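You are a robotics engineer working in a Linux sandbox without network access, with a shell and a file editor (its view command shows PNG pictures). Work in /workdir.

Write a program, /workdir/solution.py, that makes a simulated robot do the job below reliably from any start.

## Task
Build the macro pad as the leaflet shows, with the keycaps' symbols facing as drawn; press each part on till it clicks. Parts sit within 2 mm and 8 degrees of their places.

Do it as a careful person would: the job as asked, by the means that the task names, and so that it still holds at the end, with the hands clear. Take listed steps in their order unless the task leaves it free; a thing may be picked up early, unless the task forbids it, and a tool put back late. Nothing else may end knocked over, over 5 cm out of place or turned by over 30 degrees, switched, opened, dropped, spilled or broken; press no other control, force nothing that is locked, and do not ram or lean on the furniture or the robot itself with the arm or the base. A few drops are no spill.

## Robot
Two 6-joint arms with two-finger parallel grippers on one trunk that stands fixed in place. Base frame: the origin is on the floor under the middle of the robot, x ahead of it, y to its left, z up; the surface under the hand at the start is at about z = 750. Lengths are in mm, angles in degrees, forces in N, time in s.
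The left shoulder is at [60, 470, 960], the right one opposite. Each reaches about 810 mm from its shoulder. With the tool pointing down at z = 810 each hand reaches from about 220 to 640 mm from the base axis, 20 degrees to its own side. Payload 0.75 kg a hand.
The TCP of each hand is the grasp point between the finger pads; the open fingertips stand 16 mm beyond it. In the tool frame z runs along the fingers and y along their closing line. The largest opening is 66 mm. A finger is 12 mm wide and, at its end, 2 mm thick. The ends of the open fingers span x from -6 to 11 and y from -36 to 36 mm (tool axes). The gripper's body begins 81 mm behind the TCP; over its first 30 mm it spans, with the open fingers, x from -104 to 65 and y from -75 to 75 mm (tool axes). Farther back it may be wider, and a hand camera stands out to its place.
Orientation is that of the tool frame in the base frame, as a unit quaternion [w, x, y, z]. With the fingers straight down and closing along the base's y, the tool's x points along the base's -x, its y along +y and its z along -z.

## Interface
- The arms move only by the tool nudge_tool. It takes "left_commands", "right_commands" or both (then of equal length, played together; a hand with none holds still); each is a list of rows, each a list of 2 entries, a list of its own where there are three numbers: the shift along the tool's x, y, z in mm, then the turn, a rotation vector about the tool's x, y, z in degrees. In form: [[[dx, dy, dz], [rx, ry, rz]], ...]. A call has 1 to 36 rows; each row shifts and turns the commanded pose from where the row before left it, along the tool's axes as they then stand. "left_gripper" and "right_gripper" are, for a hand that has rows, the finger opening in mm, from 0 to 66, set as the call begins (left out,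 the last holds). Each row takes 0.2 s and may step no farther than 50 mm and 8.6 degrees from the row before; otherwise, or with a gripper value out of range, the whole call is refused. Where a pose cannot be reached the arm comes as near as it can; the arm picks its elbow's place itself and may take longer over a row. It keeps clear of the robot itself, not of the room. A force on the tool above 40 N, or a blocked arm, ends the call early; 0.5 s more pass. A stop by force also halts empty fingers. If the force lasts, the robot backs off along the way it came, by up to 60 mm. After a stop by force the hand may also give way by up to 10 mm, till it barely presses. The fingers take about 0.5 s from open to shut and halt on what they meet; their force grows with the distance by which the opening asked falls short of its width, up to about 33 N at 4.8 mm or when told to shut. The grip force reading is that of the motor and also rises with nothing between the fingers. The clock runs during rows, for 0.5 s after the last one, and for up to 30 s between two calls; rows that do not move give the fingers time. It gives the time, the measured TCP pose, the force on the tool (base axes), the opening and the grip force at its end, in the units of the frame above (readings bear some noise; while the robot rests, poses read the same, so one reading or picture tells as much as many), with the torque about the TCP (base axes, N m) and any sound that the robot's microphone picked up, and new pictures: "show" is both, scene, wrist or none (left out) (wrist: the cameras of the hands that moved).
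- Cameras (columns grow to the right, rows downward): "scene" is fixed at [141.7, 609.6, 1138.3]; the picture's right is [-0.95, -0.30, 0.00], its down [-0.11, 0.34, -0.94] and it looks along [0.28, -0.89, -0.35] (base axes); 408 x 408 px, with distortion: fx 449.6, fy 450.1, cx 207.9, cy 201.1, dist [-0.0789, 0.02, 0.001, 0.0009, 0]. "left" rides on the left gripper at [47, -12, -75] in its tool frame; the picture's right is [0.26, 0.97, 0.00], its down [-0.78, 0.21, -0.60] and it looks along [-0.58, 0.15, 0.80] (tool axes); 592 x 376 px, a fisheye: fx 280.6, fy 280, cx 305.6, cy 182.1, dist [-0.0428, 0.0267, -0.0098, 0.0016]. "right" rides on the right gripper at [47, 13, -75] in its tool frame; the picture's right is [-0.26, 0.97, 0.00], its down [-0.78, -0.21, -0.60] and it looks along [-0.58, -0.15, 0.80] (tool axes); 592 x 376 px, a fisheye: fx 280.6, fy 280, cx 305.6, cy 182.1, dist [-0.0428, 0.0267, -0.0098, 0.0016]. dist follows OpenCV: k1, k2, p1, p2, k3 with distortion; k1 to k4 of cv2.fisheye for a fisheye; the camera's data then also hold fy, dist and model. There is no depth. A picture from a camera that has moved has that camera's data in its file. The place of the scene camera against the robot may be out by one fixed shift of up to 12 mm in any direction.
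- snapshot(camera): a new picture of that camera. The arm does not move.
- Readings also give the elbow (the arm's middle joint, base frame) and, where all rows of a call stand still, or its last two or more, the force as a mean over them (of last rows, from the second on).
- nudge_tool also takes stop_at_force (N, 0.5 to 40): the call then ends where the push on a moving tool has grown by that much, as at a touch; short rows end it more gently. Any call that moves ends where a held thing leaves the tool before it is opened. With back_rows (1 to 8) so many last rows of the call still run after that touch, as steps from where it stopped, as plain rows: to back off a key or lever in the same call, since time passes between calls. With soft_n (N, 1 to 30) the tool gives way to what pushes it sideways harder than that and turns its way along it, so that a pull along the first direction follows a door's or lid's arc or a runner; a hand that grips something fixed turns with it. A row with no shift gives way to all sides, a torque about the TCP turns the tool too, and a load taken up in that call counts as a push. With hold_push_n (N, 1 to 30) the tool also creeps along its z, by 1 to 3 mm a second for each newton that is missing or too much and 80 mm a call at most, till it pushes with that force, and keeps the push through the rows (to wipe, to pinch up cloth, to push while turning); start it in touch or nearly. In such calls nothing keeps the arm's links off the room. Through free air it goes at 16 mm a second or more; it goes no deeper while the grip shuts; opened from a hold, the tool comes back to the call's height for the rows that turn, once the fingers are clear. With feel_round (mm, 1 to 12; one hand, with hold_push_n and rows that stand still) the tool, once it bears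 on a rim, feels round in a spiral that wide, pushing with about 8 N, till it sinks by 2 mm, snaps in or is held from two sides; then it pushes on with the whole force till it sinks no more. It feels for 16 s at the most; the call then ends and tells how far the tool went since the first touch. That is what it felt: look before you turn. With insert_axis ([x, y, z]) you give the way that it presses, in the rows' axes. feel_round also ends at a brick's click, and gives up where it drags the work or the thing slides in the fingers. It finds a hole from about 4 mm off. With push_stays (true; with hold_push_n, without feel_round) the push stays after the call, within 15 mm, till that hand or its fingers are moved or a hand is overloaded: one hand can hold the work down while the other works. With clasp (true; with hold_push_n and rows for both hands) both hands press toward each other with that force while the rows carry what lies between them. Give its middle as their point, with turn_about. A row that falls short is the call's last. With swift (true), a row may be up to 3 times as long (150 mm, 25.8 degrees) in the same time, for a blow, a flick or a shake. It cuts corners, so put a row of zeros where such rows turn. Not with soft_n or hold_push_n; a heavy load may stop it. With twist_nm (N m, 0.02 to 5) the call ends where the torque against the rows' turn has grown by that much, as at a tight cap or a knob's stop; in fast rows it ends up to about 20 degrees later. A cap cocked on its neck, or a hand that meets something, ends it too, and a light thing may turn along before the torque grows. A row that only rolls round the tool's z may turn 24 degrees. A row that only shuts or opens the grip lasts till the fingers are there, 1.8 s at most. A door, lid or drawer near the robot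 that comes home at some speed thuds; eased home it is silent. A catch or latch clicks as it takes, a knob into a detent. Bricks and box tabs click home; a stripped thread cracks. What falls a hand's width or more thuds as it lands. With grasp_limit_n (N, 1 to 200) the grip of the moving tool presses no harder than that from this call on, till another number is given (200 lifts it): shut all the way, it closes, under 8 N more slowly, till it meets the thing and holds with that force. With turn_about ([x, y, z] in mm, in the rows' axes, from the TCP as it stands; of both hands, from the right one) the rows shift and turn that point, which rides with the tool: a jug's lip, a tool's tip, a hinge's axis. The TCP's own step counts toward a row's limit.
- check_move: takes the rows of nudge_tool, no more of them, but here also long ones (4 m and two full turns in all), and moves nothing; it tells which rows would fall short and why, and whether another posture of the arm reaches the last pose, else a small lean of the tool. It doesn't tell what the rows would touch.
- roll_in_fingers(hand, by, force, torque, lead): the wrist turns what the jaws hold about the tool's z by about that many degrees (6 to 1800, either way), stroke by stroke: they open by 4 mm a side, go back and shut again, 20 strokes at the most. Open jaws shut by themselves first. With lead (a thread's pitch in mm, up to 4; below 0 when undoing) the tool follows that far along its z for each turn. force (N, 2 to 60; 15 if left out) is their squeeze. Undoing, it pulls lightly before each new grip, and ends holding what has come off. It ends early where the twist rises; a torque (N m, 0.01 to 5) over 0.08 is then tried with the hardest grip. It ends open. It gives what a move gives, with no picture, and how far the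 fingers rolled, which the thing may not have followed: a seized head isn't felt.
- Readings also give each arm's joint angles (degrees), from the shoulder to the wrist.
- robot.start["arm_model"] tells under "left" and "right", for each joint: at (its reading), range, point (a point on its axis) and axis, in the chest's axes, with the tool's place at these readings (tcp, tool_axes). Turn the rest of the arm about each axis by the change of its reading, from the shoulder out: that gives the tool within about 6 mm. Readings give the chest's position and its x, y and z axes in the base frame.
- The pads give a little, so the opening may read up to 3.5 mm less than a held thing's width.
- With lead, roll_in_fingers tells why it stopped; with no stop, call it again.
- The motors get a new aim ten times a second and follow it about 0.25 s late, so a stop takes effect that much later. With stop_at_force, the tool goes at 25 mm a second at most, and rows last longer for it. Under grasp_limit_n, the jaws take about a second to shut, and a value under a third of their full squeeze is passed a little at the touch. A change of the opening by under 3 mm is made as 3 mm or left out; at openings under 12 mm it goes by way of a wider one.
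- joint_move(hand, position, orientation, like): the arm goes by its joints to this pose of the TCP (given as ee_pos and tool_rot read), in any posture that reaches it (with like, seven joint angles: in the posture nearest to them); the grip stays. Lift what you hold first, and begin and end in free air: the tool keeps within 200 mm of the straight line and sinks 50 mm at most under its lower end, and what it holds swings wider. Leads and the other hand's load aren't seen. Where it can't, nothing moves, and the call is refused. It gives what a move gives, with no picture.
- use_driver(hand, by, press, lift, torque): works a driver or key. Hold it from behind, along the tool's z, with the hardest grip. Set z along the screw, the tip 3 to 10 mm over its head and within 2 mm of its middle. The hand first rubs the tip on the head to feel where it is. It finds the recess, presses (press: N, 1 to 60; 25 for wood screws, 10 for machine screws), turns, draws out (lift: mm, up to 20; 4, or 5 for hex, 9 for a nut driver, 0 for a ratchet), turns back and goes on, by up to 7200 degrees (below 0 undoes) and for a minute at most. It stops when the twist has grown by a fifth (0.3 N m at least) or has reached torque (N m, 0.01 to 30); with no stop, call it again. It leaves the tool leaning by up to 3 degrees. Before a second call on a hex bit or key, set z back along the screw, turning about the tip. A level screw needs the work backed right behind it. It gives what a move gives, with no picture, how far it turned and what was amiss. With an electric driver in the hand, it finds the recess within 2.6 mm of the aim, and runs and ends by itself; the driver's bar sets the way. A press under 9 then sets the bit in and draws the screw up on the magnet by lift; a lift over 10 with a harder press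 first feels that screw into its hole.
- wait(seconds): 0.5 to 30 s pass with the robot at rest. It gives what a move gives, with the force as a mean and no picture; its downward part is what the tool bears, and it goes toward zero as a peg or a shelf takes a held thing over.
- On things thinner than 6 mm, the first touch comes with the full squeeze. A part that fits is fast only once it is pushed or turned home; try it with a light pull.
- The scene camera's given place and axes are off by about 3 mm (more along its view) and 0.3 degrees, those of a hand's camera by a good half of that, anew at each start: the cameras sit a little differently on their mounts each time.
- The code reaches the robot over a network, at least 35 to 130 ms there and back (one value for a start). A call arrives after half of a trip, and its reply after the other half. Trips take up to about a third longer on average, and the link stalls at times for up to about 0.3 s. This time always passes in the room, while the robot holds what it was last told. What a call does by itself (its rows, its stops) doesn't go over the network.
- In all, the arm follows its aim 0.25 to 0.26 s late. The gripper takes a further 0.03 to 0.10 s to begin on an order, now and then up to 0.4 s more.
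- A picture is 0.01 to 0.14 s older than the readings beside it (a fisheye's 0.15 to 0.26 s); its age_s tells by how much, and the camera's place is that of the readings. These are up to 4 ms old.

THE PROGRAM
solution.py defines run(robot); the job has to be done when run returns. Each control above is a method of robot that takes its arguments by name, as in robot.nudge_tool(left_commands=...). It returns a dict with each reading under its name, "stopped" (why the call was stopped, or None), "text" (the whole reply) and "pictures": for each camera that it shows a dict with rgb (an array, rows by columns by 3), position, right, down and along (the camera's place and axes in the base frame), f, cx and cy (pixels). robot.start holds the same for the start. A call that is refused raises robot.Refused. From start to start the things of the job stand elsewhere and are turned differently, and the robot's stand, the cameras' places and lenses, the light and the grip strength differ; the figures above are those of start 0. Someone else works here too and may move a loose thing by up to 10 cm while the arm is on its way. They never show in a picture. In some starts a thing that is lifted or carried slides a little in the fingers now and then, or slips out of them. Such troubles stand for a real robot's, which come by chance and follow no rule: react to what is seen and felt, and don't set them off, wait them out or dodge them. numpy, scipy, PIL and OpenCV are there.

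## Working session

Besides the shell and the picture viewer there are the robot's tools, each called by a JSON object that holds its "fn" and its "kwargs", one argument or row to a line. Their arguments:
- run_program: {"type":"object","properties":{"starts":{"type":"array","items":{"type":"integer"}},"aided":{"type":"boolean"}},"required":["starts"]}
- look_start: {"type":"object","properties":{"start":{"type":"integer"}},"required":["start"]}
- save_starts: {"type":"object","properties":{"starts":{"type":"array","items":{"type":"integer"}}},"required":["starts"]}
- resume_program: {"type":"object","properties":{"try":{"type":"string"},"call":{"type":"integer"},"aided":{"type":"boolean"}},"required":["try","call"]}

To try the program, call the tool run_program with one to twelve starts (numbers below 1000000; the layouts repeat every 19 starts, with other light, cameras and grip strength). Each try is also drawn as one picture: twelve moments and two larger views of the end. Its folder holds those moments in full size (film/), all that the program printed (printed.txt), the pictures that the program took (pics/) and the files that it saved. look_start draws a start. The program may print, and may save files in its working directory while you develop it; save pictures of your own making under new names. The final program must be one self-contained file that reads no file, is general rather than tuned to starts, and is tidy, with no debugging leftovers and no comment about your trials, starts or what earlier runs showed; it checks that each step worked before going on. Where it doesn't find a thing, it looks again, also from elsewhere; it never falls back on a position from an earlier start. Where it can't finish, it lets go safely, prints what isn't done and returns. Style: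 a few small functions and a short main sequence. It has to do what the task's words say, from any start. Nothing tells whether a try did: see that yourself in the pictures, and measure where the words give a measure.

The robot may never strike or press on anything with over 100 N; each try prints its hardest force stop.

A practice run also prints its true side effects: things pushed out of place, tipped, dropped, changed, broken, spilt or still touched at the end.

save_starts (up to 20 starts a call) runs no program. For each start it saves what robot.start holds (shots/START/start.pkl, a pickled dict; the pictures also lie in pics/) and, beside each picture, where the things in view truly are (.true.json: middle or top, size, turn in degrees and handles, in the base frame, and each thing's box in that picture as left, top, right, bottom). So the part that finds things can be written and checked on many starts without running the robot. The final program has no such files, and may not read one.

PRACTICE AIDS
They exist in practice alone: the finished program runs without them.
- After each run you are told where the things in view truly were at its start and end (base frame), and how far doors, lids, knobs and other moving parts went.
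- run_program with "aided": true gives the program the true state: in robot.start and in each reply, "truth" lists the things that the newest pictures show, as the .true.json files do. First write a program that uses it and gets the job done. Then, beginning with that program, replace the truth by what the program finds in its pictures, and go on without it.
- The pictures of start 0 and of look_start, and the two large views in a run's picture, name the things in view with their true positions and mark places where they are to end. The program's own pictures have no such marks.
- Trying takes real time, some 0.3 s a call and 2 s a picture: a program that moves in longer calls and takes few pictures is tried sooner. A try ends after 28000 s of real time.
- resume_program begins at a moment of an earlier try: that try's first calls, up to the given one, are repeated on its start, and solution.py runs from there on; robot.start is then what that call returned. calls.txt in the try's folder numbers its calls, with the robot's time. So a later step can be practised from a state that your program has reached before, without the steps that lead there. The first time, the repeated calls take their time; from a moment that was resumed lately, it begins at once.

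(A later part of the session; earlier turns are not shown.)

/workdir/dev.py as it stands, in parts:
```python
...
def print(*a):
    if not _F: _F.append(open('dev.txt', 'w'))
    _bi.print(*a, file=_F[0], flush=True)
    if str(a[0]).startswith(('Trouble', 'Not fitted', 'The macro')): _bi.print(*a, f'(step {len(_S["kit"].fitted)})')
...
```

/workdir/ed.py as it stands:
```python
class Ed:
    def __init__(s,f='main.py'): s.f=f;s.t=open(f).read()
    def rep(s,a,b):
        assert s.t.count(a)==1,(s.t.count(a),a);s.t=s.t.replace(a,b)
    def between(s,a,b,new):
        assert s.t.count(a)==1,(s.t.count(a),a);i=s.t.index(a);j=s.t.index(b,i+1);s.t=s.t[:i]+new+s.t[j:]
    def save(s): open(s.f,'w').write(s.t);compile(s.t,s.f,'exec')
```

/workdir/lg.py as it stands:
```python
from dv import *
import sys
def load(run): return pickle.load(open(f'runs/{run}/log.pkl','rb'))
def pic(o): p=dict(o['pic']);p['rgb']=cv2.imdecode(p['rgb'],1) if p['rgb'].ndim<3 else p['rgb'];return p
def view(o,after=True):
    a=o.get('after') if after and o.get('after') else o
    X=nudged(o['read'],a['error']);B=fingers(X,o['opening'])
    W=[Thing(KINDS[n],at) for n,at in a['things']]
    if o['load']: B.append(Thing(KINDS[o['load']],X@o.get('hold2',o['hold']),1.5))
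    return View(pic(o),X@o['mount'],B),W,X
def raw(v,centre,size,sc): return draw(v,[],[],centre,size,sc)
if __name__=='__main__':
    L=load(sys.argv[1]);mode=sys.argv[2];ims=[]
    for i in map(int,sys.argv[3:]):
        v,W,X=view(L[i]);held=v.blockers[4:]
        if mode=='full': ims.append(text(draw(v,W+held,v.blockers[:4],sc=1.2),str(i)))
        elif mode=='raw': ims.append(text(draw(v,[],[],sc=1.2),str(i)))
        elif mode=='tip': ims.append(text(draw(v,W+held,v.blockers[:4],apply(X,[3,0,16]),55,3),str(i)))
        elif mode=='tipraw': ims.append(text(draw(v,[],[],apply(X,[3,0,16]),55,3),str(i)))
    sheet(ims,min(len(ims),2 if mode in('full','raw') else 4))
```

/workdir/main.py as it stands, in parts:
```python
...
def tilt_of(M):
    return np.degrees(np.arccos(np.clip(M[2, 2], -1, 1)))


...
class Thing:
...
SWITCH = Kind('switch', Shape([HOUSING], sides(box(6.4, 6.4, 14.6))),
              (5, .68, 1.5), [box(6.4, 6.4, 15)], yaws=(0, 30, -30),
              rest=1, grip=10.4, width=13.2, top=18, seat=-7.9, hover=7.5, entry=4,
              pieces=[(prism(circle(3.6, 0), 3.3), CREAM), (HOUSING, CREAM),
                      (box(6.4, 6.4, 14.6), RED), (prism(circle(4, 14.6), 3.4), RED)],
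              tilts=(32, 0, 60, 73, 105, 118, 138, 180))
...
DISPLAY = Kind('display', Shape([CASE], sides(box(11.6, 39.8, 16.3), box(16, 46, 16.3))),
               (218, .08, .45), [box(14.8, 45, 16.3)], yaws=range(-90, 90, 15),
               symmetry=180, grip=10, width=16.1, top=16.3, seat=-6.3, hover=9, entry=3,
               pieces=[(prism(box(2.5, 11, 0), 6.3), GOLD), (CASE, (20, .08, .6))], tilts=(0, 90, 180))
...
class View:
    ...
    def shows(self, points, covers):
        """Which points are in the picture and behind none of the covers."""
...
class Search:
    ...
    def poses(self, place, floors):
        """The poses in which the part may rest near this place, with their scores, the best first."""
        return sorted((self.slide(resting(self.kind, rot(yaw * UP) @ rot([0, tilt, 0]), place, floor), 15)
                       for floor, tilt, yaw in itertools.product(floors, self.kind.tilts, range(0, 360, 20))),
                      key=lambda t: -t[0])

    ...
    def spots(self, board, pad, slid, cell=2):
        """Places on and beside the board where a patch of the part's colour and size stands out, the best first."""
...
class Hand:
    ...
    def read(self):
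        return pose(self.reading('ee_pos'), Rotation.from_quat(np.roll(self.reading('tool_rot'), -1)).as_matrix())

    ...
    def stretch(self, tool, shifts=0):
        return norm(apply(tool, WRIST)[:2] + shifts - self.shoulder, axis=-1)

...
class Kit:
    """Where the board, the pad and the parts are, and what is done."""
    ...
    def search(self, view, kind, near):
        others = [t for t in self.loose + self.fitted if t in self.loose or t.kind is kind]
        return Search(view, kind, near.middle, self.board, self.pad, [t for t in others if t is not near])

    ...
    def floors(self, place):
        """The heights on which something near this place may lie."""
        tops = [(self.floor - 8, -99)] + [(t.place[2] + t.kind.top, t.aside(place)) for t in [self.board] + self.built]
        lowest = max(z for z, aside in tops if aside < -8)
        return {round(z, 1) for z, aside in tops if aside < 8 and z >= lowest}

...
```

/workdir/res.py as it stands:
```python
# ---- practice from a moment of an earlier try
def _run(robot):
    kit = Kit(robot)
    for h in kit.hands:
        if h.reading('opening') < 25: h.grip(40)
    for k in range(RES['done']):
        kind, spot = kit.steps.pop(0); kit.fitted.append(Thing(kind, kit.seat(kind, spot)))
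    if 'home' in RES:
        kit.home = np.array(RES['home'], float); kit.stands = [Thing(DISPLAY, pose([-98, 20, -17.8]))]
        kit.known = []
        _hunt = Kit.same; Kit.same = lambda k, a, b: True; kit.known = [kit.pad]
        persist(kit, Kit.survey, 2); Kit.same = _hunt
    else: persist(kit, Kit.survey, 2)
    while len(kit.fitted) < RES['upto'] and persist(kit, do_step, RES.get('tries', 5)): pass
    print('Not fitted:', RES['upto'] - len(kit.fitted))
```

View /workdir/v/m.png

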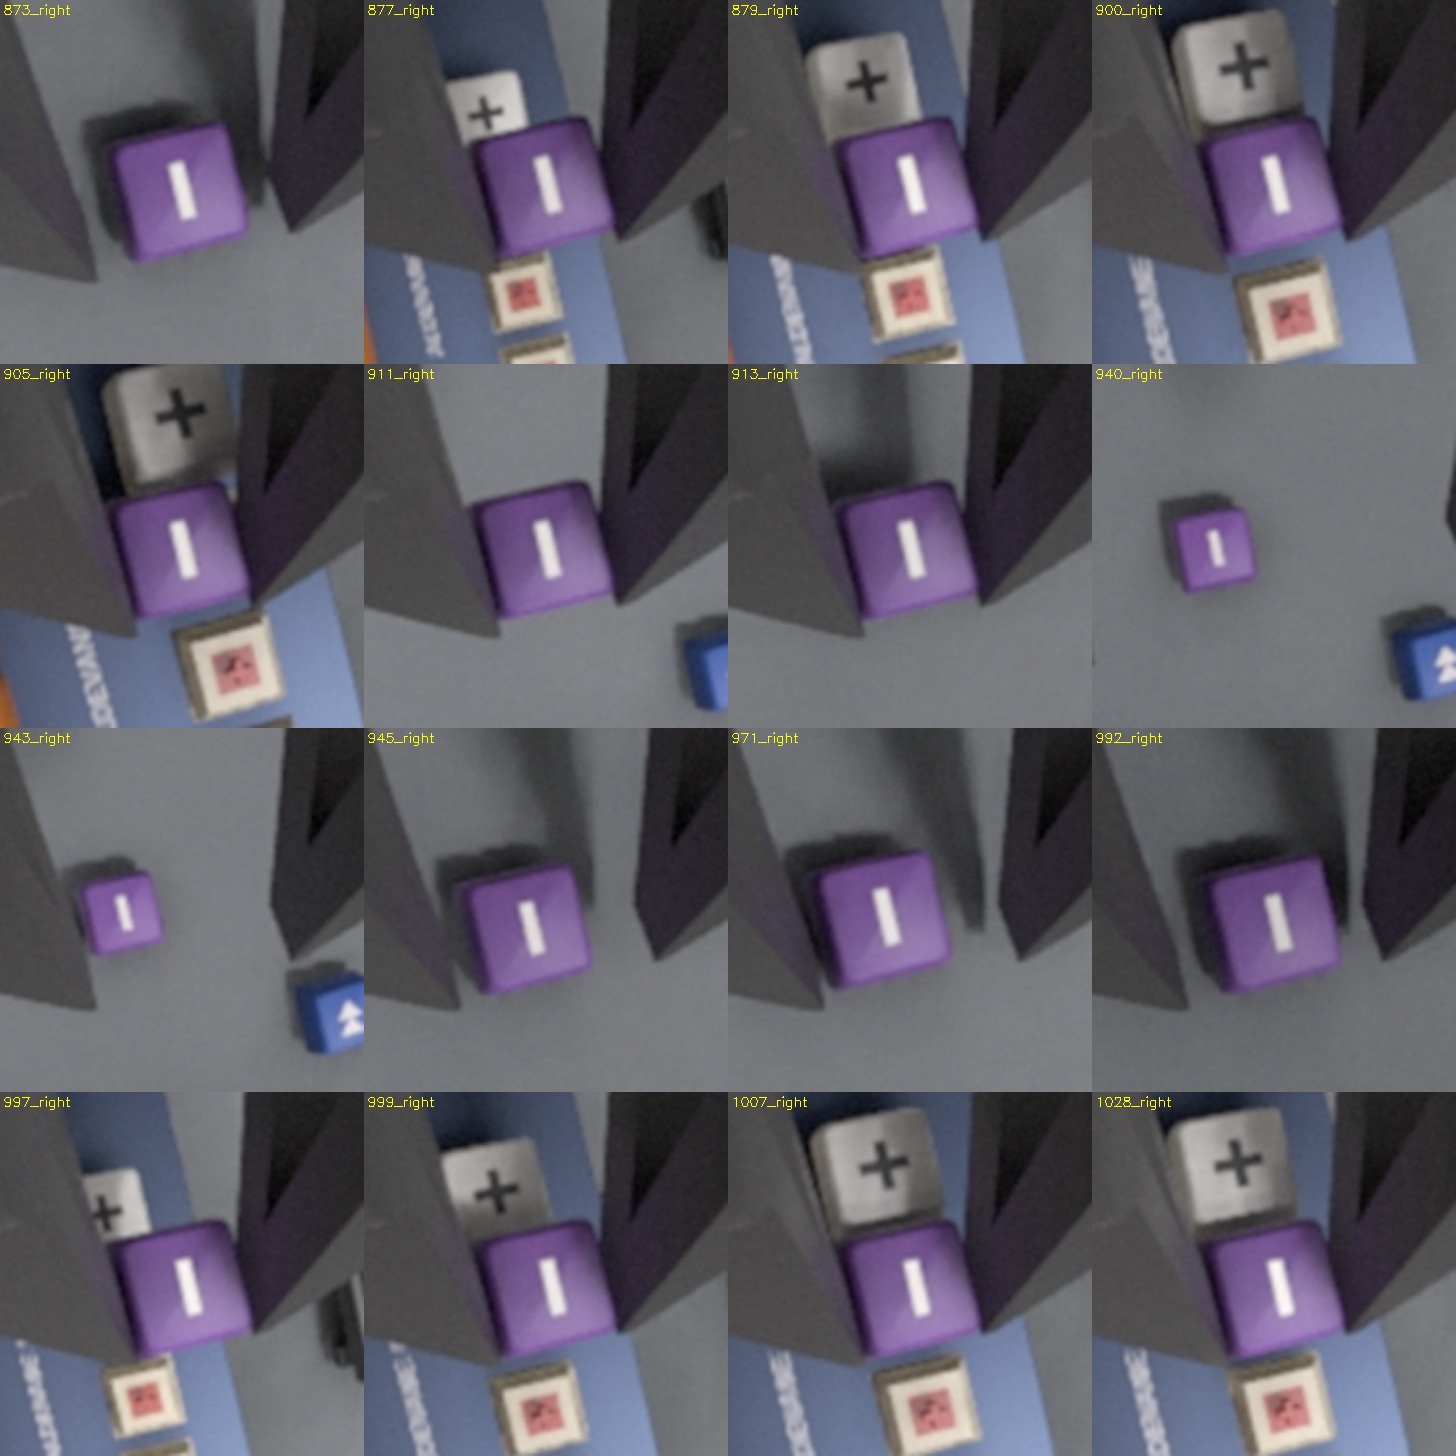

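```bash
cd /workdir; cat > t103.py <<'EOF'
import re,glob,numpy as np
np.set_printoptions(suppress=True,precision=1,linewidth=200)
for d in sorted(glob.glob('runs/04[4569]*')):
    side='?';R={'left':[],'right':[]};tips=[];first=False;kind=''
    for l in open(d+'/dev.txt'):
        if l.startswith('====='): side='left' if ' left ' in l else 'right'; kind=l.split()[2]; first='FIT' in l
        m=re.search(r'settle (\d+) .* lag \[(.*)\]',l)
        if m and side in R: R[side].append([int(m.group(1))]+[float(x) for x in m.group(2).split()])
        m=re.search(r'hold .* tip \[(.*?)\]',l)
        if m and kind=='display': tips.append(float(m.group(1).split()[2]))
    s=d[5:]
    for k,v in R.items():
        if v:
            v=np.array(v);lat=np.hypot(v[:,1],v[:,2])
            s+=f' | {k[0]} n{len(v):3d} steps {v[:,0].mean():4.1f} >21: {(v[:,0]>21).sum():2d} lat p90 {np.percentile(lat,90):4.1f} max {lat.max():4.1f} z {v[:,3].min():5.1f} {v[:,3].max():4.1f}'
    print(s,'disp',tips[-1:] )
EOF
python t103.py
```

```text
044_start1021 | l n  8 steps 11.6 >21:  1 lat p90  4.4 max  4.9 z  -6.7  0.2 | r n 10 steps 12.9 >21:  3 lat p90  5.2 max  8.7 z  -5.1  4.1 disp []
044_start1024 | l n 10 steps  8.4 >21:  1 lat p90  5.7 max  6.0 z  -6.3  1.6 | r n  3 steps  7.7 >21:  0 lat p90  3.0 max  3.3 z  -5.3  0.6 disp []
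044_start2021 | l n  6 steps 10.2 >21:  0 lat p90  4.7 max  6.1 z  -0.9  7.2 | r n  1 steps 21.0 >21:  0 lat p90  1.8 max  1.8 z   1.7  1.7 disp []
044_start2024 | l n  2 steps 12.0 >21:  0 lat p90  2.7 max  2.7 z  -2.0 -1.7 | r n  5 steps 11.4 >21:  1 lat p90  3.2 max  3.3 z  -0.9  8.0 disp []
044_start2027 | l n  3 steps 13.3 >21:  1 lat p90  4.2 max  4.5 z  -1.5  3.9 | r n 11 steps 10.1 >21:  2 lat p90  5.1 max  5.6 z  -5.4 -1.1 disp []
044_start3021 | r n  2 steps 18.5 >21:  1 lat p90  1.5 max  1.6 z   0.8  2.0 disp []
044_start4024 | l n  4 steps 10.2 >21:  0 lat p90  6.5 max  7.3 z  -8.0 -1.2 | r n  3 steps 11.7 >21:  1 lat p90  3.6 max  4.0 z  -6.5  1.1 disp []
044_start5008 | r n  6 steps 16.5 >21:  1 lat p90  6.2 max  9.0 z -11.0  4.1 disp [12.6]
045_start107 | l n 28 steps 10.0 >21:  1 lat p90  3.8 max  5.9 z  -7.2 10.0 | r n 22 steps 10.4 >21:  1 lat p90  5.4 max  6.8 z  -8.1 12.4 disp [8.9]
045_start108 | l n 26 steps 14.2 >21:  6 lat p90  2.8 max  5.7 z  -7.7  9.2 | r n 26 steps 10.5 >21:  2 lat p90  3.6 max  5.0 z  -7.0  4.0 disp [11.0]
045_start109 | l n 13 steps 11.3 >21:  0 lat p90  3.5 max  4.2 z  -6.3 -1.2 | r n 36 steps 12.4 >21:  9 lat p90  5.0 max  9.6 z  -6.4  8.0 disp [8.7]
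045_start110 | l n 41 steps 12.0 >21:  3 lat p90  4.7 max  6.2 z  -8.8 12.7 | r n 17 steps  8.5 >21:  0 lat p90  4.0 max  5.4 z  -8.9  0.2 disp [7.8]
045_start111 | l n 33 steps  9.8 >21:  3 lat p90  4.6 max  6.8 z  -6.4  9.7 | r n 17 steps 11.4 >21:  5 lat p90  5.2 max  8.9 z  -9.9  4.5 disp [7.5]
045_start112 | l n 33 steps 12.7 >21:  6 lat p90  3.7 max  4.7 z  -8.4  3.4 | r n 36 steps  9.7 >21:  2 lat p90  5.7 max 10.7 z  -8.9 11.2 disp [7.7]
045_start113 | l n 21 steps 11.8 >21:  0 lat p90  3.0 max  4.4 z  -6.5  0.6 | r n 35 steps 15.3 >21: 12 lat p90  7.7 max 10.0 z -10.8  3.4 disp [11.5]
045_start114 | l n 26 steps 11.2 >21:  3 lat p90  4.5 max  5.0 z  -8.7 10.6 | r n 35 steps 11.9 >21:  3 lat p90  4.5 max  7.7 z  -9.5  8.2 disp [8.6]
045_start115 | l n 27 steps 12.3 >21:  5 lat p90  4.7 max  5.2 z  -8.4  8.9 | r n 26 steps 10.9 >21:  2 lat p90  3.7 max  7.9 z  -8.2  1.7 disp [9.4]
045_start116 | l n 24 steps  9.9 >21:  1 lat p90  3.9 max  4.9 z  -6.6  9.8 | r n 28 steps 12.4 >21:  6 lat p90  6.5 max  7.0 z  -8.5 11.9 disp [9.3]
045_start117 | l n  7 steps 11.0 >21:  1 lat p90  3.7 max  4.1 z  -6.5  3.1 | r n 57 steps 11.4 >21:  6 lat p90  4.3 max  9.8 z -10.1 10.6 disp [10.3]
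045_start118 | l n 24 steps 10.0 >21:  2 lat p90  4.7 max  5.8 z  -6.9  3.3 | r n 31 steps 10.4 >21:  3 lat p90  4.0 max  5.7 z  -7.8  3.0 disp [9.7]
046_start119 | l n 14 steps 13.7 >21:  2 lat p90  3.2 max  3.5 z -10.3  1.9 | r n 40 steps 12.9 >21:  8 lat p90  4.6 max  6.4 z  -7.1  9.7 disp [6.6]
046_start120 | l n  2 steps  7.0 >21:  0 lat p90  3.9 max  3.9 z  -6.4 -5.7 | r n 53 steps 11.3 >21:  5 lat p90  4.5 max  6.4 z  -6.1  6.3 disp [10.8]
046_start121 | l n 27 steps 10.5 >21:  1 lat p90  3.7 max  4.8 z  -7.8  3.8 | r n 17 steps  8.9 >21:  2 lat p90  4.6 max  7.4 z  -6.6  3.2 disp [10.3]
046_start122 | l n 28 steps 11.4 >21:  1 lat p90  3.6 max  4.0 z  -6.9  2.5 | r n 29 steps 13.0 >21:  5 lat p90  4.8 max 10.2 z -11.0  4.3 disp [9.9]
046_start123 | l n 34 steps 11.7 >21:  7 lat p90  3.9 max  4.6 z  -8.0  3.3 | r n 28 steps 13.7 >21:  8 lat p90  5.6 max  8.0 z -11.0  2.1 disp [10.5]
046_start124 | l n 31 steps 12.1 >21:  7 lat p90  4.2 max  5.6 z  -8.6  3.8 | r n 22 steps  9.5 >21:  1 lat p90  4.9 max  5.8 z  -8.6  3.9 disp [9.5]
046_start125 | l n 26 steps 14.1 >21:  4 lat p90  3.8 max  6.7 z -10.0 15.0 | r n 45 steps 10.2 >21:  2 lat p90  3.9 max  6.1 z  -7.9  3.9 disp [11.9]
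046_start126 | l n 34 steps 10.6 >21:  5 lat p90  5.3 max  5.9 z  -8.0  2.5 | r n 28 steps 10.4 >21:  4 lat p90  5.8 max  7.5 z  -8.2  8.1 disp [10.8]
046_start127 | l n 33 steps 10.1 >21:  2 lat p90  7.4 max 11.8 z  -7.2 11.0 | r n 28 steps 10.9 >21:  3 lat p90  4.8 max  6.3 z  -6.8  9.0 disp [11.1]
046_start128 | l n 15 steps 10.5 >21:  1 lat p90  3.3 max  3.7 z  -6.9  0.7 | r n 47 steps 11.6 >21:  6 lat p90  4.5 max  6.0 z  -6.3 11.6 disp [10.2]
046_start129 | l n 38 steps 13.7 >21:  7 lat p90  6.0 max  7.4 z  -8.1 11.7 | r n 30 steps 12.4 >21:  3 lat p90  7.0 max  9.8 z  -8.9  6.3 disp [8.5]
046_start130 | l n 38 steps  9.1 >21:  0 lat p90  5.2 max  9.2 z  -6.8  8.8 | r n 20 steps 13.4 >21:  5 lat p90  6.6 max  8.2 z  -8.1  4.1 disp [9.4]
049_start208 | l n  2 steps 10.0 >21:  0 lat p90  2.8 max  2.9 z  -3.3 -0.9 | r n 11 steps  9.5 >21:  1 lat p90  8.7 max 10.1 z  -8.5  7.2 disp [14.3]
049_start210 | l n  6 steps 10.5 >21:  0 lat p90  7.3 max  8.1 z   2.6 17.0 | r n  6 steps  8.2 >21:  0 lat p90  3.2 max  3.2 z  -7.2 -1.4 disp [10.4]
```

```bash
cd /workdir; cat > t104.py <<'EOF'
import re,glob,numpy as np
np.set_printoptions(suppress=True,precision=1,linewidth=200)
R=[]
for d in sorted(glob.glob('runs/04[0-9]*/dev.txt')):
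    ok=False
    for l in open(d):
        if l.startswith('====='):
            side=1 if ' left ' in l else -1; ok='FIT' in l
            st=float(re.search(r'stretch (\d+)',l).group(1)); at=np.array([float(x) for x in re.search(r' at \[(.*?)\]',l).group(1).split()])
            o=at[:2]-[60,470*side]; o/=np.linalg.norm(o)
        if 'GRIP' in l or 'Trouble' in l or 'SLIDE' in l: ok=False
        m=re.search(r'settle (\d+) .* lag \[(.*)\]',l)
        if m and ok:
            v=np.array([float(x) for x in m.group(2).split()])
            R.append([side,st,int(m.group(1)),v[:2]@o,side*(o[0]*v[1]-o[1]*v[0]),v[2],np.hypot(*v[:2])])
R=np.array(R)
for side in (1,-1):
  for a,b in [(200,330),(330,380),(380,420),(420,470),(470,520),(520,600)]:
    v=R[(R[:,0]==side)&(R[:,1]>=a)&(R[:,1]<b)]
    if len(v): print(side,a,b,len(v),'steps',v[:,2].mean().round(1),'>21',(v[:,2]>21).mean().round(2),'out',np.percentile(v[:,3],[2,50,98]),'tang',np.percentile(v[:,4],[2,50,98]),'z',np.percentile(v[:,5],[2,50,98]),'lat',np.percentile(v[:,6],[50,90,98,100]))
EOF
python t104.py
```

```text
1 200 330 49 steps 10.4 >21 0.1 out [-5.7 -1.1  7.1] tang [-1.2  0.7  3. ] z [-6.7 -2.6  8.3] lat [3.1 5.7 7.1 7.4]
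1 330 380 76 steps 11.1 >21 0.07 out [-4.8 -0.2  6.3] tang [-2.7  1.3  4.3] z [-8.2 -2.4  6.8] lat [3.1 5.2 8.  8.2]
1 380 420 100 steps 10.8 >21 0.03 out [-4.6 -0.5  2.2] tang [-2.   1.   3.7] z [-7.  -2.5  3. ] lat [2.1 4.1 6.  6.4]
1 420 470 174 steps 11.4 >21 0.1 out [-4.3 -0.6  3. ] tang [-2.   1.2  3.5] z [-7.8 -3.2  3.7] lat [2.3 4.1 4.9 7.1]
1 470 520 179 steps 12.0 >21 0.11 out [-4.1 -0.6  3.7] tang [-3.3  1.2  3.6] z [-8.  -2.7  7.2] lat [2.4 3.9 5.5 9.2]
1 520 600 52 steps 10.6 >21 0.15 out [-3.7 -0.5  1.7] tang [-3.   1.4  3.5] z [-8.2 -2.9  3.5] lat [2.6 3.9 5.3 5.8]
-1 200 330 82 steps 13.2 >21 0.21 out [-7.8 -1.6  4.5] tang [-6.5  0.9  3.9] z [-7.4 -1.9  3.3] lat [3.2 6.  8.8 9.6]
-1 330 380 152 steps 11.8 >21 0.13 out [-7.  -0.7  3.2] tang [-6.8  0.8  4.2] z [-7.  -2.3  4. ] lat [ 2.6  5.5  9.8 11.3]
-1 380 420 194 steps 11.9 >21 0.13 out [-6.4 -1.2  5.3] tang [-4.7  1.3  5.7] z [-8.8 -3.3  5.7] lat [ 3.3  5.5  9.7 10.7]
-1 420 470 194 steps 12.7 >21 0.22 out [-6.6 -0.9  3.8] tang [-6.9  1.3  4.3] z [-8.2 -2.9  4.9] lat [ 3.1  5.6  9.  11. ]
-1 470 520 162 steps 11.3 >21 0.11 out [-4.2 -0.3  5.7] tang [-3.7  0.2  5. ] z [-7.4 -1.6  9.3] lat [2.9 4.8 6.3 7. ]
-1 520 600 110 steps 12.5 >21 0.21 out [-2.4 -0.   6.3] tang [-4.9 -1.1  2.4] z [-6.   1.  13.2] lat [2.4 4.8 7.  8.8]
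```

```bash
cd /workdir; cat > fix15.py <<'EOF'
from ed import Ed
e=Ed()
e.rep("""            lag = (self.read() - self.aim)[:3, 3]
            bears = (lag[2] > 11 + over / 3 or lag[2] > 4 and norm(lag[:2]) > 10 + over / 3
""","""            lag = (self.read() - self.aim)[:3, 3]
            slack = 10 + np.clip(500 - self.stretch(self.aim), 0, 140) / 35     # a folded arm trails farther
            bears = (lag[2] > 11 + over / 3 or lag[2] > 4 and norm(lag[:2]) > slack + over / 3
""")
e.rep("sorted(grasps, key=cost)[:12]:","sorted(grasps, key=cost)[:60]:")
e.rep("""            kit.loose.remove(part)
            hand.hold = inv""","""            kit.remove(part)
            hand.hold = inv""")
e.rep("""    def crowding(self, tool, opening, but=None):""",'''    def remove(self, part):
        """Notes that the part is taken. If it was on a stand, that shows where the stand now is from the pad."""
        self.loose.remove(part)
        at = inv(self.pad.at) @ part.at
        for stand in self.stands:
            if stand.kind is part.kind is DISPLAY and tilt_of(at) < 15 and norm(at[:3, 3] - stand.place) < 30:
                stand.at = at

    def crowding(self, tool, opening, but=None):''')
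e.save()
EOF
python fix15.py; awk 'length>120' main.py; awk '$2>470 && $2<700' runs/048_start200/calls.txt | awk '{d=$2-p; if (d>4.5) print $0, d; p=$2}' | tail -32
```

```text
319 470.5 s nudge_tool 470.5
```

```bash
cd /workdir; awk '$1>=440 && $1<=520' runs/048_start200/calls.txt | awk '{printf "%s:%s:%s ", $1,$2,substr($4,1,2)}'; ls runs/048_start200/pics | sort -n | tail -1
```

```text
440:598.9:nu 441:602.2:nu 442:604.8:nu 443:605.5:nu 444:608.8:nu 445:612.0:nu 446:612.7:nu 447:615.4:nu 448:616.2:nu 449:619.5:nu 450:620.3:nu 451:623.2:nu 452:623.9:nu 453:627.5:nu 454:630.9:nu 455:631.6:nu 456:635.5:nu 457:636.2:nu 458:639.2:nu 459:640.0:nu 460:643.6:nu 461:646.1:nu 462:646.9:nu 463:649.3:nu 464:650.0:nu 465:653.1:nu 466:653.9:nu 467:656.8:nu 468:657.5:nu 469:660.1:nu 470:660.8:nu 471:664.2:nu 472:666.8:nu 473:667.5:nu 474:670.5:nu 475:671.3:nu 476:675.3:nu 477:676.0:nu 478:680.5:nu 479:681.2:nu 480:684.2:nu 481:685.0:nu 482:717.9:nu 483:720.9:nu 484:721.6:nu 485:724.2:nu 486:725.0:nu 487:728.4:nu 488:731.8:nu 489:732.5:nu 490:737.7:nu 491:740.9:nu 492:741.6:nu 493:745.9:nu 494:749.1:nu 495:749.9:nu 496:753.8:nu 497:757.3:nu 498:758.1:nu 499:762.4:nu 500:762.5:ch 501:765.6:nu 502:766.4:nu 503:768.9:nu 504:769.7:nu 505:771.0:nu 506:771.9:nu 507:772.7:nu 508:773.4:nu 509:774.2:nu 510:775.0:nu 511:775.7:nu 512:776.5:nu 513:777.2:nu 514:778.0:nu 515:778.7:nu 516:779.5:nu 517:780.2:nu 518:781.0:nu 519:781.7:nu 520:783.5:nu 1181_left.png
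```

```bash
cd /workdir; (cat main.py dev.py; echo "RES = dict(done=4, upto=5, home=(525, -39, 759), tries=4)"; cat res.py) > solution.py; python -c "import solution"
```

```text
(no output)
```

{"fn": "resume_program", "kwargs": {
  "try": "048_start200",
  "call": 481
}}

```text
start 200: the program ran to its end; ended at 1575 s after 451 calls; force stops 0; side effects: none; picture: runs/050_start200/film.png
truly, at the start (base frame, mm): key switch middle [585.0, 175.0, 768.0], turned -90.0 degrees; key switch middle [585.0, 140.0, 768.0], turned -90.0 degrees; key switch middle [585.0, 105.0, 768.0], turned -90.0 degrees; key switch middle [585.0, 70.0, 768.0], turned -90.0 degrees; key switch middle [525.0, 175.0, 768.0], turned -90.0 degrees; key switch middle [525.0, 140.0, 768.0], turned -90.0 degrees; key switch middle [525.0, 105.0, 768.0], turned -90.0 degrees; key switch middle [525.0, 70.0, 768.0], turned -90.0 degrees; red keycap middle [537.0, -251.0, 764.0], turned -90.0 degrees; orange keycap middle [597.0, -153.0, 764.0], turned -90.0 degrees; yellow keycap middle [477.0, -202.0, 764.0], turned -90.0 degrees; green keycap middle [597.0, -251.0, 764.0], turned -90.0 degrees; teal keycap middle [597.0, -202.0, 764.0], turned -90.0 degrees; blue keycap middle [477.0, -153.0, 764.0], turned -90.0 degrees; purple keycap middle [537.0, -202.0, 764.0], turned -90.0 degrees; white keycap middle [537.0, -153.0, 764.0], turned -90.0 degrees
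truly, at the end (base frame, mm): key switch middle [476.0, 25.0, 777.0], turned -87.0 degrees; key switch middle [478.0, -13.0, 777.0], turned -87.0 degrees; key switch middle [647.0, 175.0, 758.0], turned -103.0 degrees; key switch middle [515.0, 80.0, 768.0], turned -90.0 degrees; key switch middle [477.0, 6.0, 777.0], turned -176.0 degrees; key switch middle [479.0, -32.0, 777.0], turned -87.0 degrees; key switch middle [455.0, 114.0, 768.0], turned -90.0 degrees; key switch middle [455.0, 79.0, 768.0], turned -90.0 degrees; red keycap middle [471.0, -242.0, 764.0], turned -89.0 degrees; orange keycap middle [529.0, -143.0, 764.0], turned -89.0 degrees; yellow keycap middle [410.0, -194.0, 764.0], turned -89.0 degrees; green keycap middle [532.0, -241.0, 764.0], turned -89.0 degrees; teal keycap middle [530.0, -192.0, 764.0], turned -89.0 degrees; blue keycap middle [409.0, -145.0, 764.0], turned -90.0 degrees; purple keycap middle [470.0, -193.0, 764.0], turned -89.0 degrees; white keycap middle [469.0, -144.0, 764.0], turned -90.0 degrees
Trouble: something is in the way of the hand (step 4)
Trouble: something is in the way of the hand (step 4)
Trouble: something is in the way of the hand (step 4)
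Trouble: something is in the way of the hand (step 4)
Not fitted: 1 (step 4)
```

```bash
cd /workdir; grep -v "sight#" runs/050_start200/dev.txt | cut -c1-220 | head -50
```

```text
  mount right 0.97
  mount left 0.94
HUNT switch
  orient#19 c46 [0.66] err [ 1.4  2.6  2.5 -1.1  4.3  7.1] roll 86 91.4
  INSPECT#19 c46 t=808 [0.66] [339.  96. 767.] score 0.49 switch [333.8  81.7 767. ] tilt 139 yaw 96 | 
  orient#20 c49 [0.88] err [-0.8 -0.8 -0.7 -1.2  1.   2.5] roll -118 121.1
  INSPECT#20 c49 t=816 [0.88] [340. -16. 767.] score 0.48 switch [334.5  -0.9 767. ] tilt 139 yaw -94 | 
  orient#21 c51 [0.96] err [0.3 2.7 1.3 0.3 1.5 3. ] roll -64 75.3
  INSPECT#21 c51 t=821 [0.96] [ 343. -256.  766.] score 0.42 switch [ 337.5 -257.   758.9] tilt 139 yaw 94 | 
  orient#22 c53 [0.69] err [-1.8 -1.7  0.  -1.4  0.7  2.5] roll -101 106.8
  INSPECT#22 c53 t=825 [0.69] [337. -83. 767.] score 0.45 switch [335.4 -70.1 766.9] tilt 138 yaw -91 | 
  orient#23 c56 [0.81] err [-0.7  1.3  1.1 -1.2  3.1  7.5] roll 107 110.7
  INSPECT#23 c56 t=833 [0.81] [332.  33. 759.] score 0.42 switch [323.1  27.8 766.9] tilt 139 yaw 1 | 
  orient#24 c59 [0.61] err [-1.3 -0.5 -3.7 -2.8 -0.6  1.6] roll -140 140.4
  INSPECT#24 c59 t=842 [0.61] [339.  96. 767.] score 0.44 switch [333.7 102.6 759. ] tilt 138 yaw 89 | 
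SURVEY [('pad', 473, -26, 3), ('board', 455, -29, 1), ('red key', 472, -240, 1), ('green k', 532, -239, 1), ('switch', 515, 80, 1), ('switch', 454, 80, 1), ('yellow ', 410, -193, 1), ('blue ke', 409, -144, 1), ('purple '
===== 4 switch [454.4 115.4 768.8] tilt 0 yaw 1 c60 FIT left tilt 30 stretch 465 roll 94 at [454. 121. 785.] open 24 cost 40 crowd 0
  look#25 c62 t=852 [0.85, 0.94] err [-0.2  0.6  1.3  0.3  3.2  7.8] switch [454.6 115.5 759.8] 1.8 tip [-0.8 -0.3 85.1]
  look#26 c64 t=854 [0.84, 1.0] err [0.1 1.2 1.7 0.6 3.4 7.8] switch [454.5 115.5 759.8] 0.7 tip [ 4.8 -3.2 40.8]
     settle 17 [-0.2  -0.19  0.66] lag [ 0.7  2.2 -4.8]
  look#27 c82 t=869 [0.38, 0.74] err [ 0.1  1.2 -4.5  0.6  3.4  7.8] switch [455.2 114.9 759.8] 0.5 tip [-0.3 -0.2 13.4]
     settle 24 [0.79 0.42 0.77] lag [ 3.5  2.3 -1.3]
  look#28 c107 t=888 [0.36, 0.36] err [  0.1   1.2 -10.8   0.6   3.4   7.8] switch [455.2 114.9 759.8] 0.5 tip [-0.7 -1.4  9.8]
     settle 1 [-0.22 -0.68  0.47] lag [ 2.8  1.5 -1.3]
  look#29 c109 t=890 [0.34, 0.4] err [  0.1   1.2 -10.8   0.6   3.4   7.8] switch [455.2 114.9 759.8] 0.5 tip [ 0.3 -0.3 10.1]
  look#30 c113 t=895 [0.31, 0.5] err [  0.1   1.2 -10.8   0.6   3.4   7.8] switch [455.2 114.9 759.8] 0.5 tip [-1.3 -1.6 21.9]
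Trouble: something is in the way of the hand
RECOVER 1 c116
HUNT switch
  orient#48 c157 [0.76] err [-0.1 -0.5  0.2 -0.   3.1  7.6] roll 90 91.7
  INSPECT#48 c157 t=1008 [0.76] [455. 115. 769.] score 1.02 switch [454.9 114.  767.6] tilt 2 yaw 1 | 
HUNT switch
  orient#49 c159 [0.79] err [-0.4 -0.5  0.2  0.   3.   7.7] roll 90 91.7
  INSPECT#49 c159 t=1038 [0.79] [455. 115. 769.] score 0.02 switch [454.8 113.9 766.8] tilt 138 yaw -0 | 
  orient#50 c162 [0.94] err [-0.3  2.2  0.2 -0.1  1.5  2.8] roll -75 85.5
  INSPECT#50 c162 t=1044 [0.94] [ 342. -192.  768.] score 0.44 switch [ 336.8 -173.4  758.9] tilt 138 yaw -92 | 
  orient#51 c164 [0.89] err [-0.3  2.3  0.9  0.1  1.5  2.7] roll -71 81.6
  INSPECT#51 c164 t=1047 [0.89] [ 342. -220.  767.] score 0.42 switch [ 337.5 -202.   766.8] tilt 138 yaw 94 | 
  orient#52 c166 [0.92] err [-1.2  2.1  1.2  0.1  1.7  2.6] roll -91 99.6
  INSPECT#52 c166 t=1051 [0.92] [ 342. -127.  766.] score 0.47 switch [ 335.2 -109.5  767.9] tilt 180 yaw 179 | 
  orient#53 c168 [0.77] err [ 0.3 -2.   2.5  0.1  2.4  3.1] roll -103 108.5
  INSPECT#53 c168 t=1054 [0.77] [339. -83. 767.] score 0.47 switch [333.8 -68.7 766.9] tilt 137 yaw 2 | 
  orient#54 c171 [0.83] err [-1.1 -1.5  0.8 -0.9  3.4  7.6] roll 127 127.6
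  INSPECT#54 c171 t=1063 [0.83] [339. -83. 767.] score 0.43 switch [334.  -91.9 766.8] tilt 138 yaw -89 | 
SURVEY [('pad', 473, -26, 3), ('board', 455, -30, 1), ('red key', 472, -241, 0), ('green k', 533, -240, 1), ('switch', 455, 79, 0), ('switch', 515, 80, 0), ('blue ke', 410, -144, 1), ('purple ', 471, -192, 1), ('teal ke'
===== 4 switch [454.9 114.  767.6] tilt 2 yaw 1 c171 FIT left tilt 29 stretch 466 roll 96 at [455. 120. 784.] open 24 cost 40 crowd 0
  look#55 c173 t=1067 [0.82, 0.96] err [ 0.  -1.   1.1  0.3  2.7  7.7] switch [455.  114.1 758.7] -0.4 tip [ 1.  -2.9 76.7]
  look#56 c175 t=1070 [0.8, 0.99] err [0.2 0.1 0.9 0.  2.7 7.9] switch [454.9 114.2 758.7] 0.7 tip [ 2.4 -5.2 40.2]
     settle 18 [0.16 0.27 0.47] lag [ 1.5  1.6 -4.5]
  look#57 c194 t=1085 [0.41, 0.74] err [ 0.2  0.1 -5.4  0.   2.7  7.9] switch [455.5 114.  758.7] -0.2 tip [-0.8 -1.4 13.4]
```

```bash
cd /workdir; python lg.py 050_start200 full 26 27 28 30 14 15 ; grep -n "sight#1[0-8] " runs/050_start200/dev.txt | cut -c1-100; awk '$1>=62 && $1<=120' runs/050_start200/calls.txt | awk '{printf "%s:%s ", $1,$2}'; head -3 runs/050_start200/calls.txt; uptime
```

```text
10:  sight#10 c27 right [0.86] board True seen 5 missing before 1 [-0.6  2.2 -0.3 -0.3  1.5  2.4]
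11:  sight#11 c29 right [0.94] board True seen 3 missing before 1 [-0.5 -0.7 -0.3 -1.   1.1  2.2]
12:  sight#12 c31 right [0.91] board True seen 9 missing before 1 [ 0.2 -0.3 -2.5 -1.5  1.3  1.9]
13:  sight#13 c33 right [0.89] board True seen 7 missing before 1 [-0.1  0.6 -0.6 -0.8  1.4  2.3]
14:  sight#14 c36 left [0.66] board True seen 4 missing before 1 [-0.1  1.6  3.4  0.4  3.3  8. ]
15:  sight#15 c38 left [0.71] board True seen 5 missing before 1 [0.8 0.1 3.3 1.  3.6 7.6]
16:  sight#16 c40 left [0.83] board True seen 7 missing before 1 [-0.1 -1.2  2.3 -0.5  3.4  7.8]
17:  sight#17 c42 left [0.83] board True seen 7 missing before 1 [-0.  -1.4 -0.  -0.2  3.5  7.9]
18:  sight#18 c44 left [0.86] board True seen 7 missing before 1 [-0.1 -0.2  1.6  0.2  3.3  8. ]
62:122.4 63:123.2 64:123.9 65:124.7 66:125.4 67:126.2 68:126.9 69:127.9 70:128.6 71:129.4 72:130.1 73:130.9 74:131.6 75:132.4 76:133.1 77:133.9 78:134.6 79:135.4 80:136.2 81:136.9 82:138.8 83:140.9 84:141.9 85:144.2 86:145.0 87:146.7 88:147.4 89:148.7 90:149.6 91:150.4 92:151.1 93:151.9 94:152.6 95:153.4 96:154.2 97:154.9 98:155.8 99:156.5 100:157.3 101:158.0 102:158.8 103:159.6 104:160.8 105:178.5 106:179.3 107:180.0 108:181.3 109:183.3 110:184.7 111:186.0 112:186.8 113:189.0 114:189.8 115:190.7 116:191.5 117:192.2 118:193.0 119:193.7 120:194.5 1 4.6 s nudge_tool
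2 12.6 s nudge_tool
3 14.6 s nudge_tool
 15:58:29 up 20:13,  0 users,  load average: 0.04, 0.13, 0.15
```

View /workdir/v/m.png

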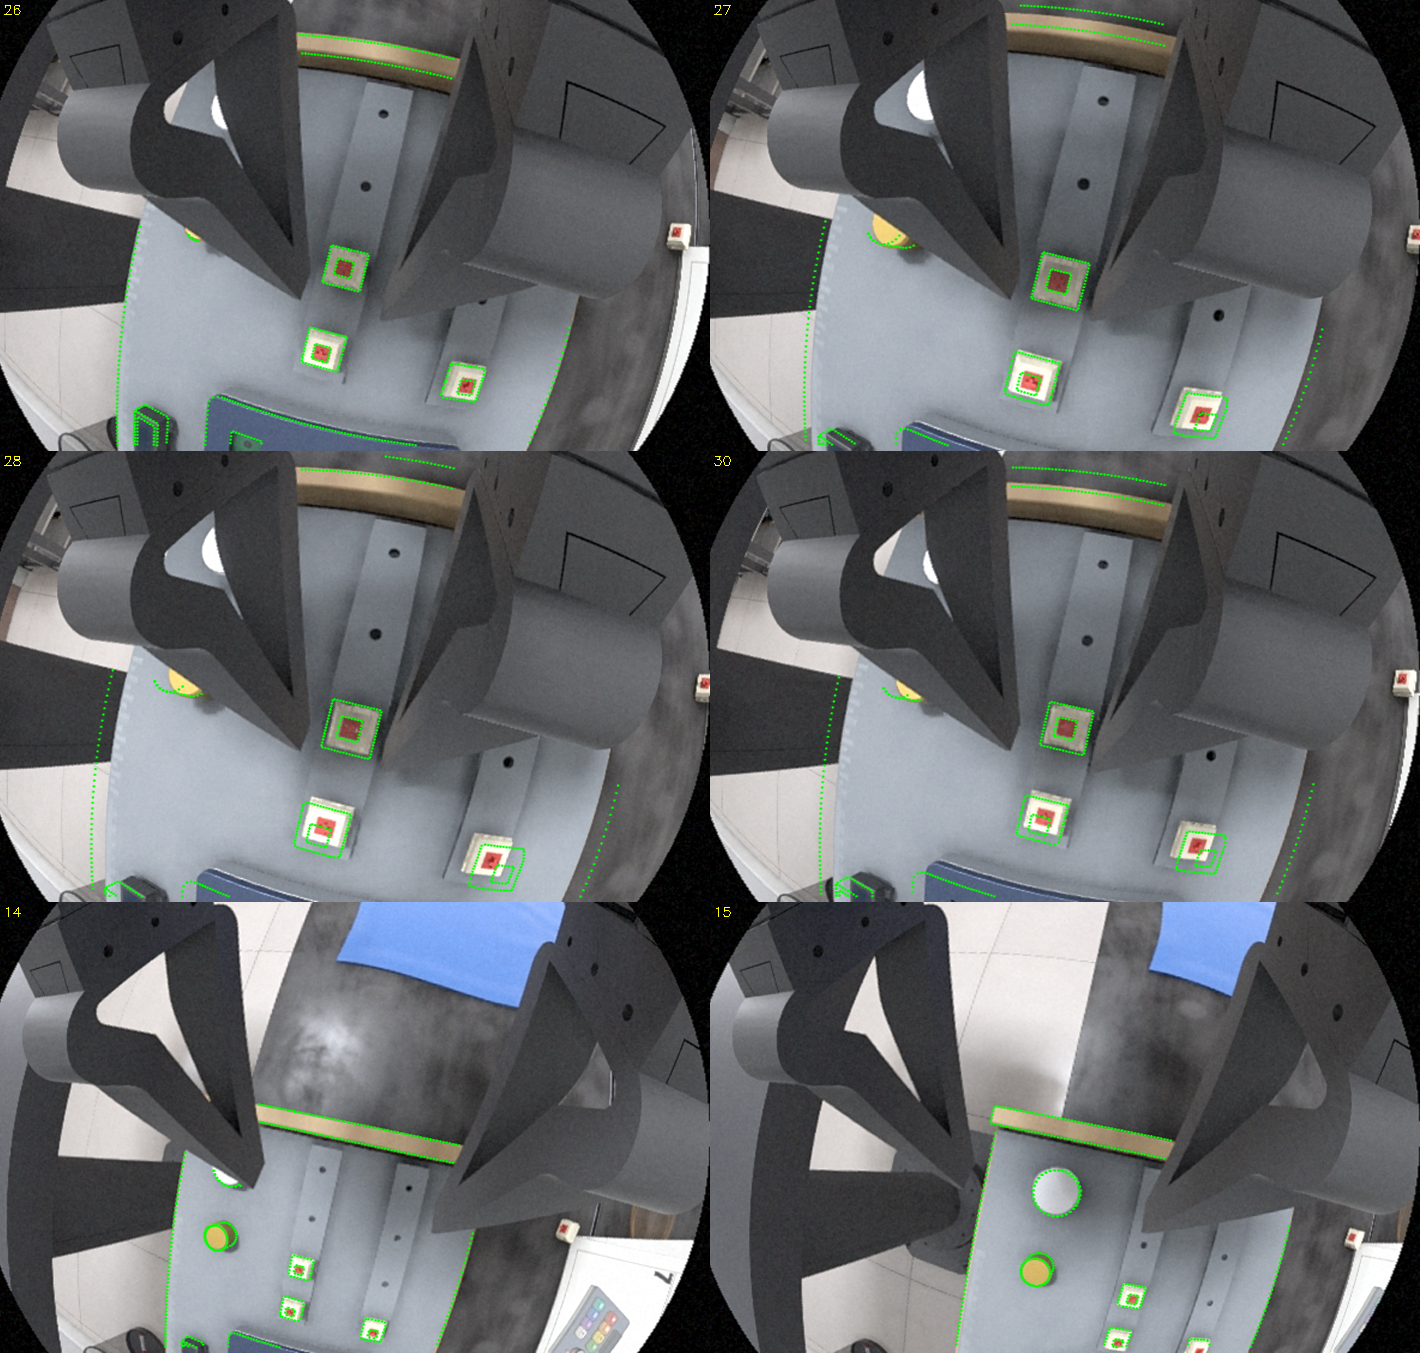

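```bash
cd /workdir; cat > t105.py <<'EOF'
from lg import *
import time
L=load('050_start200')
def mk(o):
    v,W,X=view(o)
    k=Kit.__new__(Kit); k.pad=W[0]; k.board=W[-1]; k.fitted=W[1:5]; k.loose=W[5:-1]; k.home=np.array([525,-39,759.])
    return k,v
for i in range(2,19):
    if 'after' not in L[i]: continue
    k,v=mk(L[i]); k2,_=mk(L[18]); k=k2
    s=k.search(v,SWITCH,Thing(SWITCH,v.at))
    sp=s.spots(k.board,k.pad,k.slid)
    d=norm(sp[:,:2]-[647,175],axis=1) if len(sp) else []
    out=[(p.round().astype(int).tolist(),round(s.poses(p,k.floors(p))[0][0],2)) for p in sp[:4]]
    print(i,L[i]['h'],'rank',[int(j) for j in np.where(np.array(d)<25)[0]],len(sp),out, 'shown',v.shows(np.array([[647,175,758.]]),v.blockers), 'true score',round(s.poses(np.array([647,175,758.]),k.floors(np.array([647,175,758.])))[0][0],2))
EOF
python t105.py
```

```text
3 right rank [] 36 [([342, -202, 767], np.float64(0.43)), ([469, -129, 767], np.float64(0.35)), ([346, 98, 767], np.float64(0.79)), ([345, 6, 767], np.float64(0.75))] shown [False] true score 0.0
4 right rank [] 22 [([340, -34, 767], np.float64(0.83)), ([342, -196, 767], np.float64(0.6)), ([340, -76, 767], np.float64(0.63)), ([345, -120, 767], np.float64(-0.27))] shown [False] true score 0.0
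5 right rank [] 29 [([343, -164, 767], np.float64(0.72)), ([342, -78, 767], np.float64(0.76)), ([341, 20, 767], np.float64(0.77)), ([498, -75, 785], np.float64(-0.28))] shown [False] true score 0.0
6 left rank [] 44 [([340, 88, 767], np.float64(0.72)), ([342, -188, 767], np.float64(0.73)), ([341, -162, 767], np.float64(0.71)), ([340, -36, 767], np.float64(0.67))] shown [False] true score 0.0
7 left rank [] 27 [([338, 156, 767], np.float64(0.7)), ([339, 38, 767], np.float64(0.65)), ([340, -22, 767], np.float64(0.71)), ([339, 8, 767], np.float64(0.62))] shown [False] true score 0.0
8 left rank [] 42 [([341, 58, 767], np.float64(0.78)), ([344, -44, 767], np.float64(0.75)), ([346, 106, 767], np.float64(0.03)), ([348, 84, 767], np.float64(0.12))] shown [False] true score 0.0
9 right rank [] 27 [([343, -114, 767], np.float64(0.77)), ([346, -224, 767], np.float64(0.72)), ([344, -196, 767], np.float64(0.7)), ([342, -36, 767], np.float64(0.72))] shown [False] true score 0.0
10 right rank [] 19 [([340, -92, 767], np.float64(0.82)), ([341, -128, 767], np.float64(0.63)), ([346, -262, 767], np.float64(0.32)), ([348, -208, 767], np.float64(-0.21))] shown [False] true score 0.0
11 right rank [] 21 [([339, 60, 767], np.float64(0.84)), ([340, -10, 767], np.float64(0.47)), ([341, -114, 767], np.float64(0.49)), ([341, -148, 767], np.float64(0.57))] shown [False] true score 0.0
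12 right rank [] 38 [([343, -8, 767], np.float64(0.78)), ([340, 146, 767], np.float64(0.79)), ([340, -82, 767], np.float64(0.5)), ([344, 108, 767], np.float64(0.57))] shown [False] true score 0.0
13 right rank [] 24 [([344, -256, 767], np.float64(0.62)), ([341, 22, 767], np.float64(0.85)), ([340, -58, 767], np.float64(0.77)), ([446, -77, 785], np.float64(-0.32))] shown [False] true score 0.0
14 left rank [11] 33 [([340, 98, 767], np.float64(0.76)), ([341, -2, 767], np.float64(0.72)), ([566, 80, 767], np.float64(0.35)), ([343, 166, 767], np.float64(0.2))] shown [ True] true score 0.75
15 left rank [28] 42 [([339, 40, 767], np.float64(0.75)), ([338, 92, 767], np.float64(0.65)), ([344, 158, 767], np.float64(0.39)), ([563, 174, 767], np.float64(0.41))] shown [ True] true score 0.53
16 left rank [] 36 [([339, 40, 767], np.float64(0.67)), ([340, -32, 767], np.float64(0.69)), ([389, 200, 767], np.float64(0.29)), ([341, -136, 767], np.float64(0.65))] shown [False] true score 0.0
17 left rank [] 71 [([344, -12, 767], np.float64(0.67)), ([353, 22, 767], np.float64(0.41)), ([346, -188, 767], np.float64(0.69)), ([347, -126, 767], np.float64(0.57))] shown [False] true score 0.0
18 left rank [] 41 [([339, 188, 767], np.float64(0.64)), ([340, -78, 767], np.float64(0.87)), ([341, 18, 767], np.float64(0.69)), ([342, -38, 767], np.float64(0.66))] shown [False] true score 0.0
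```

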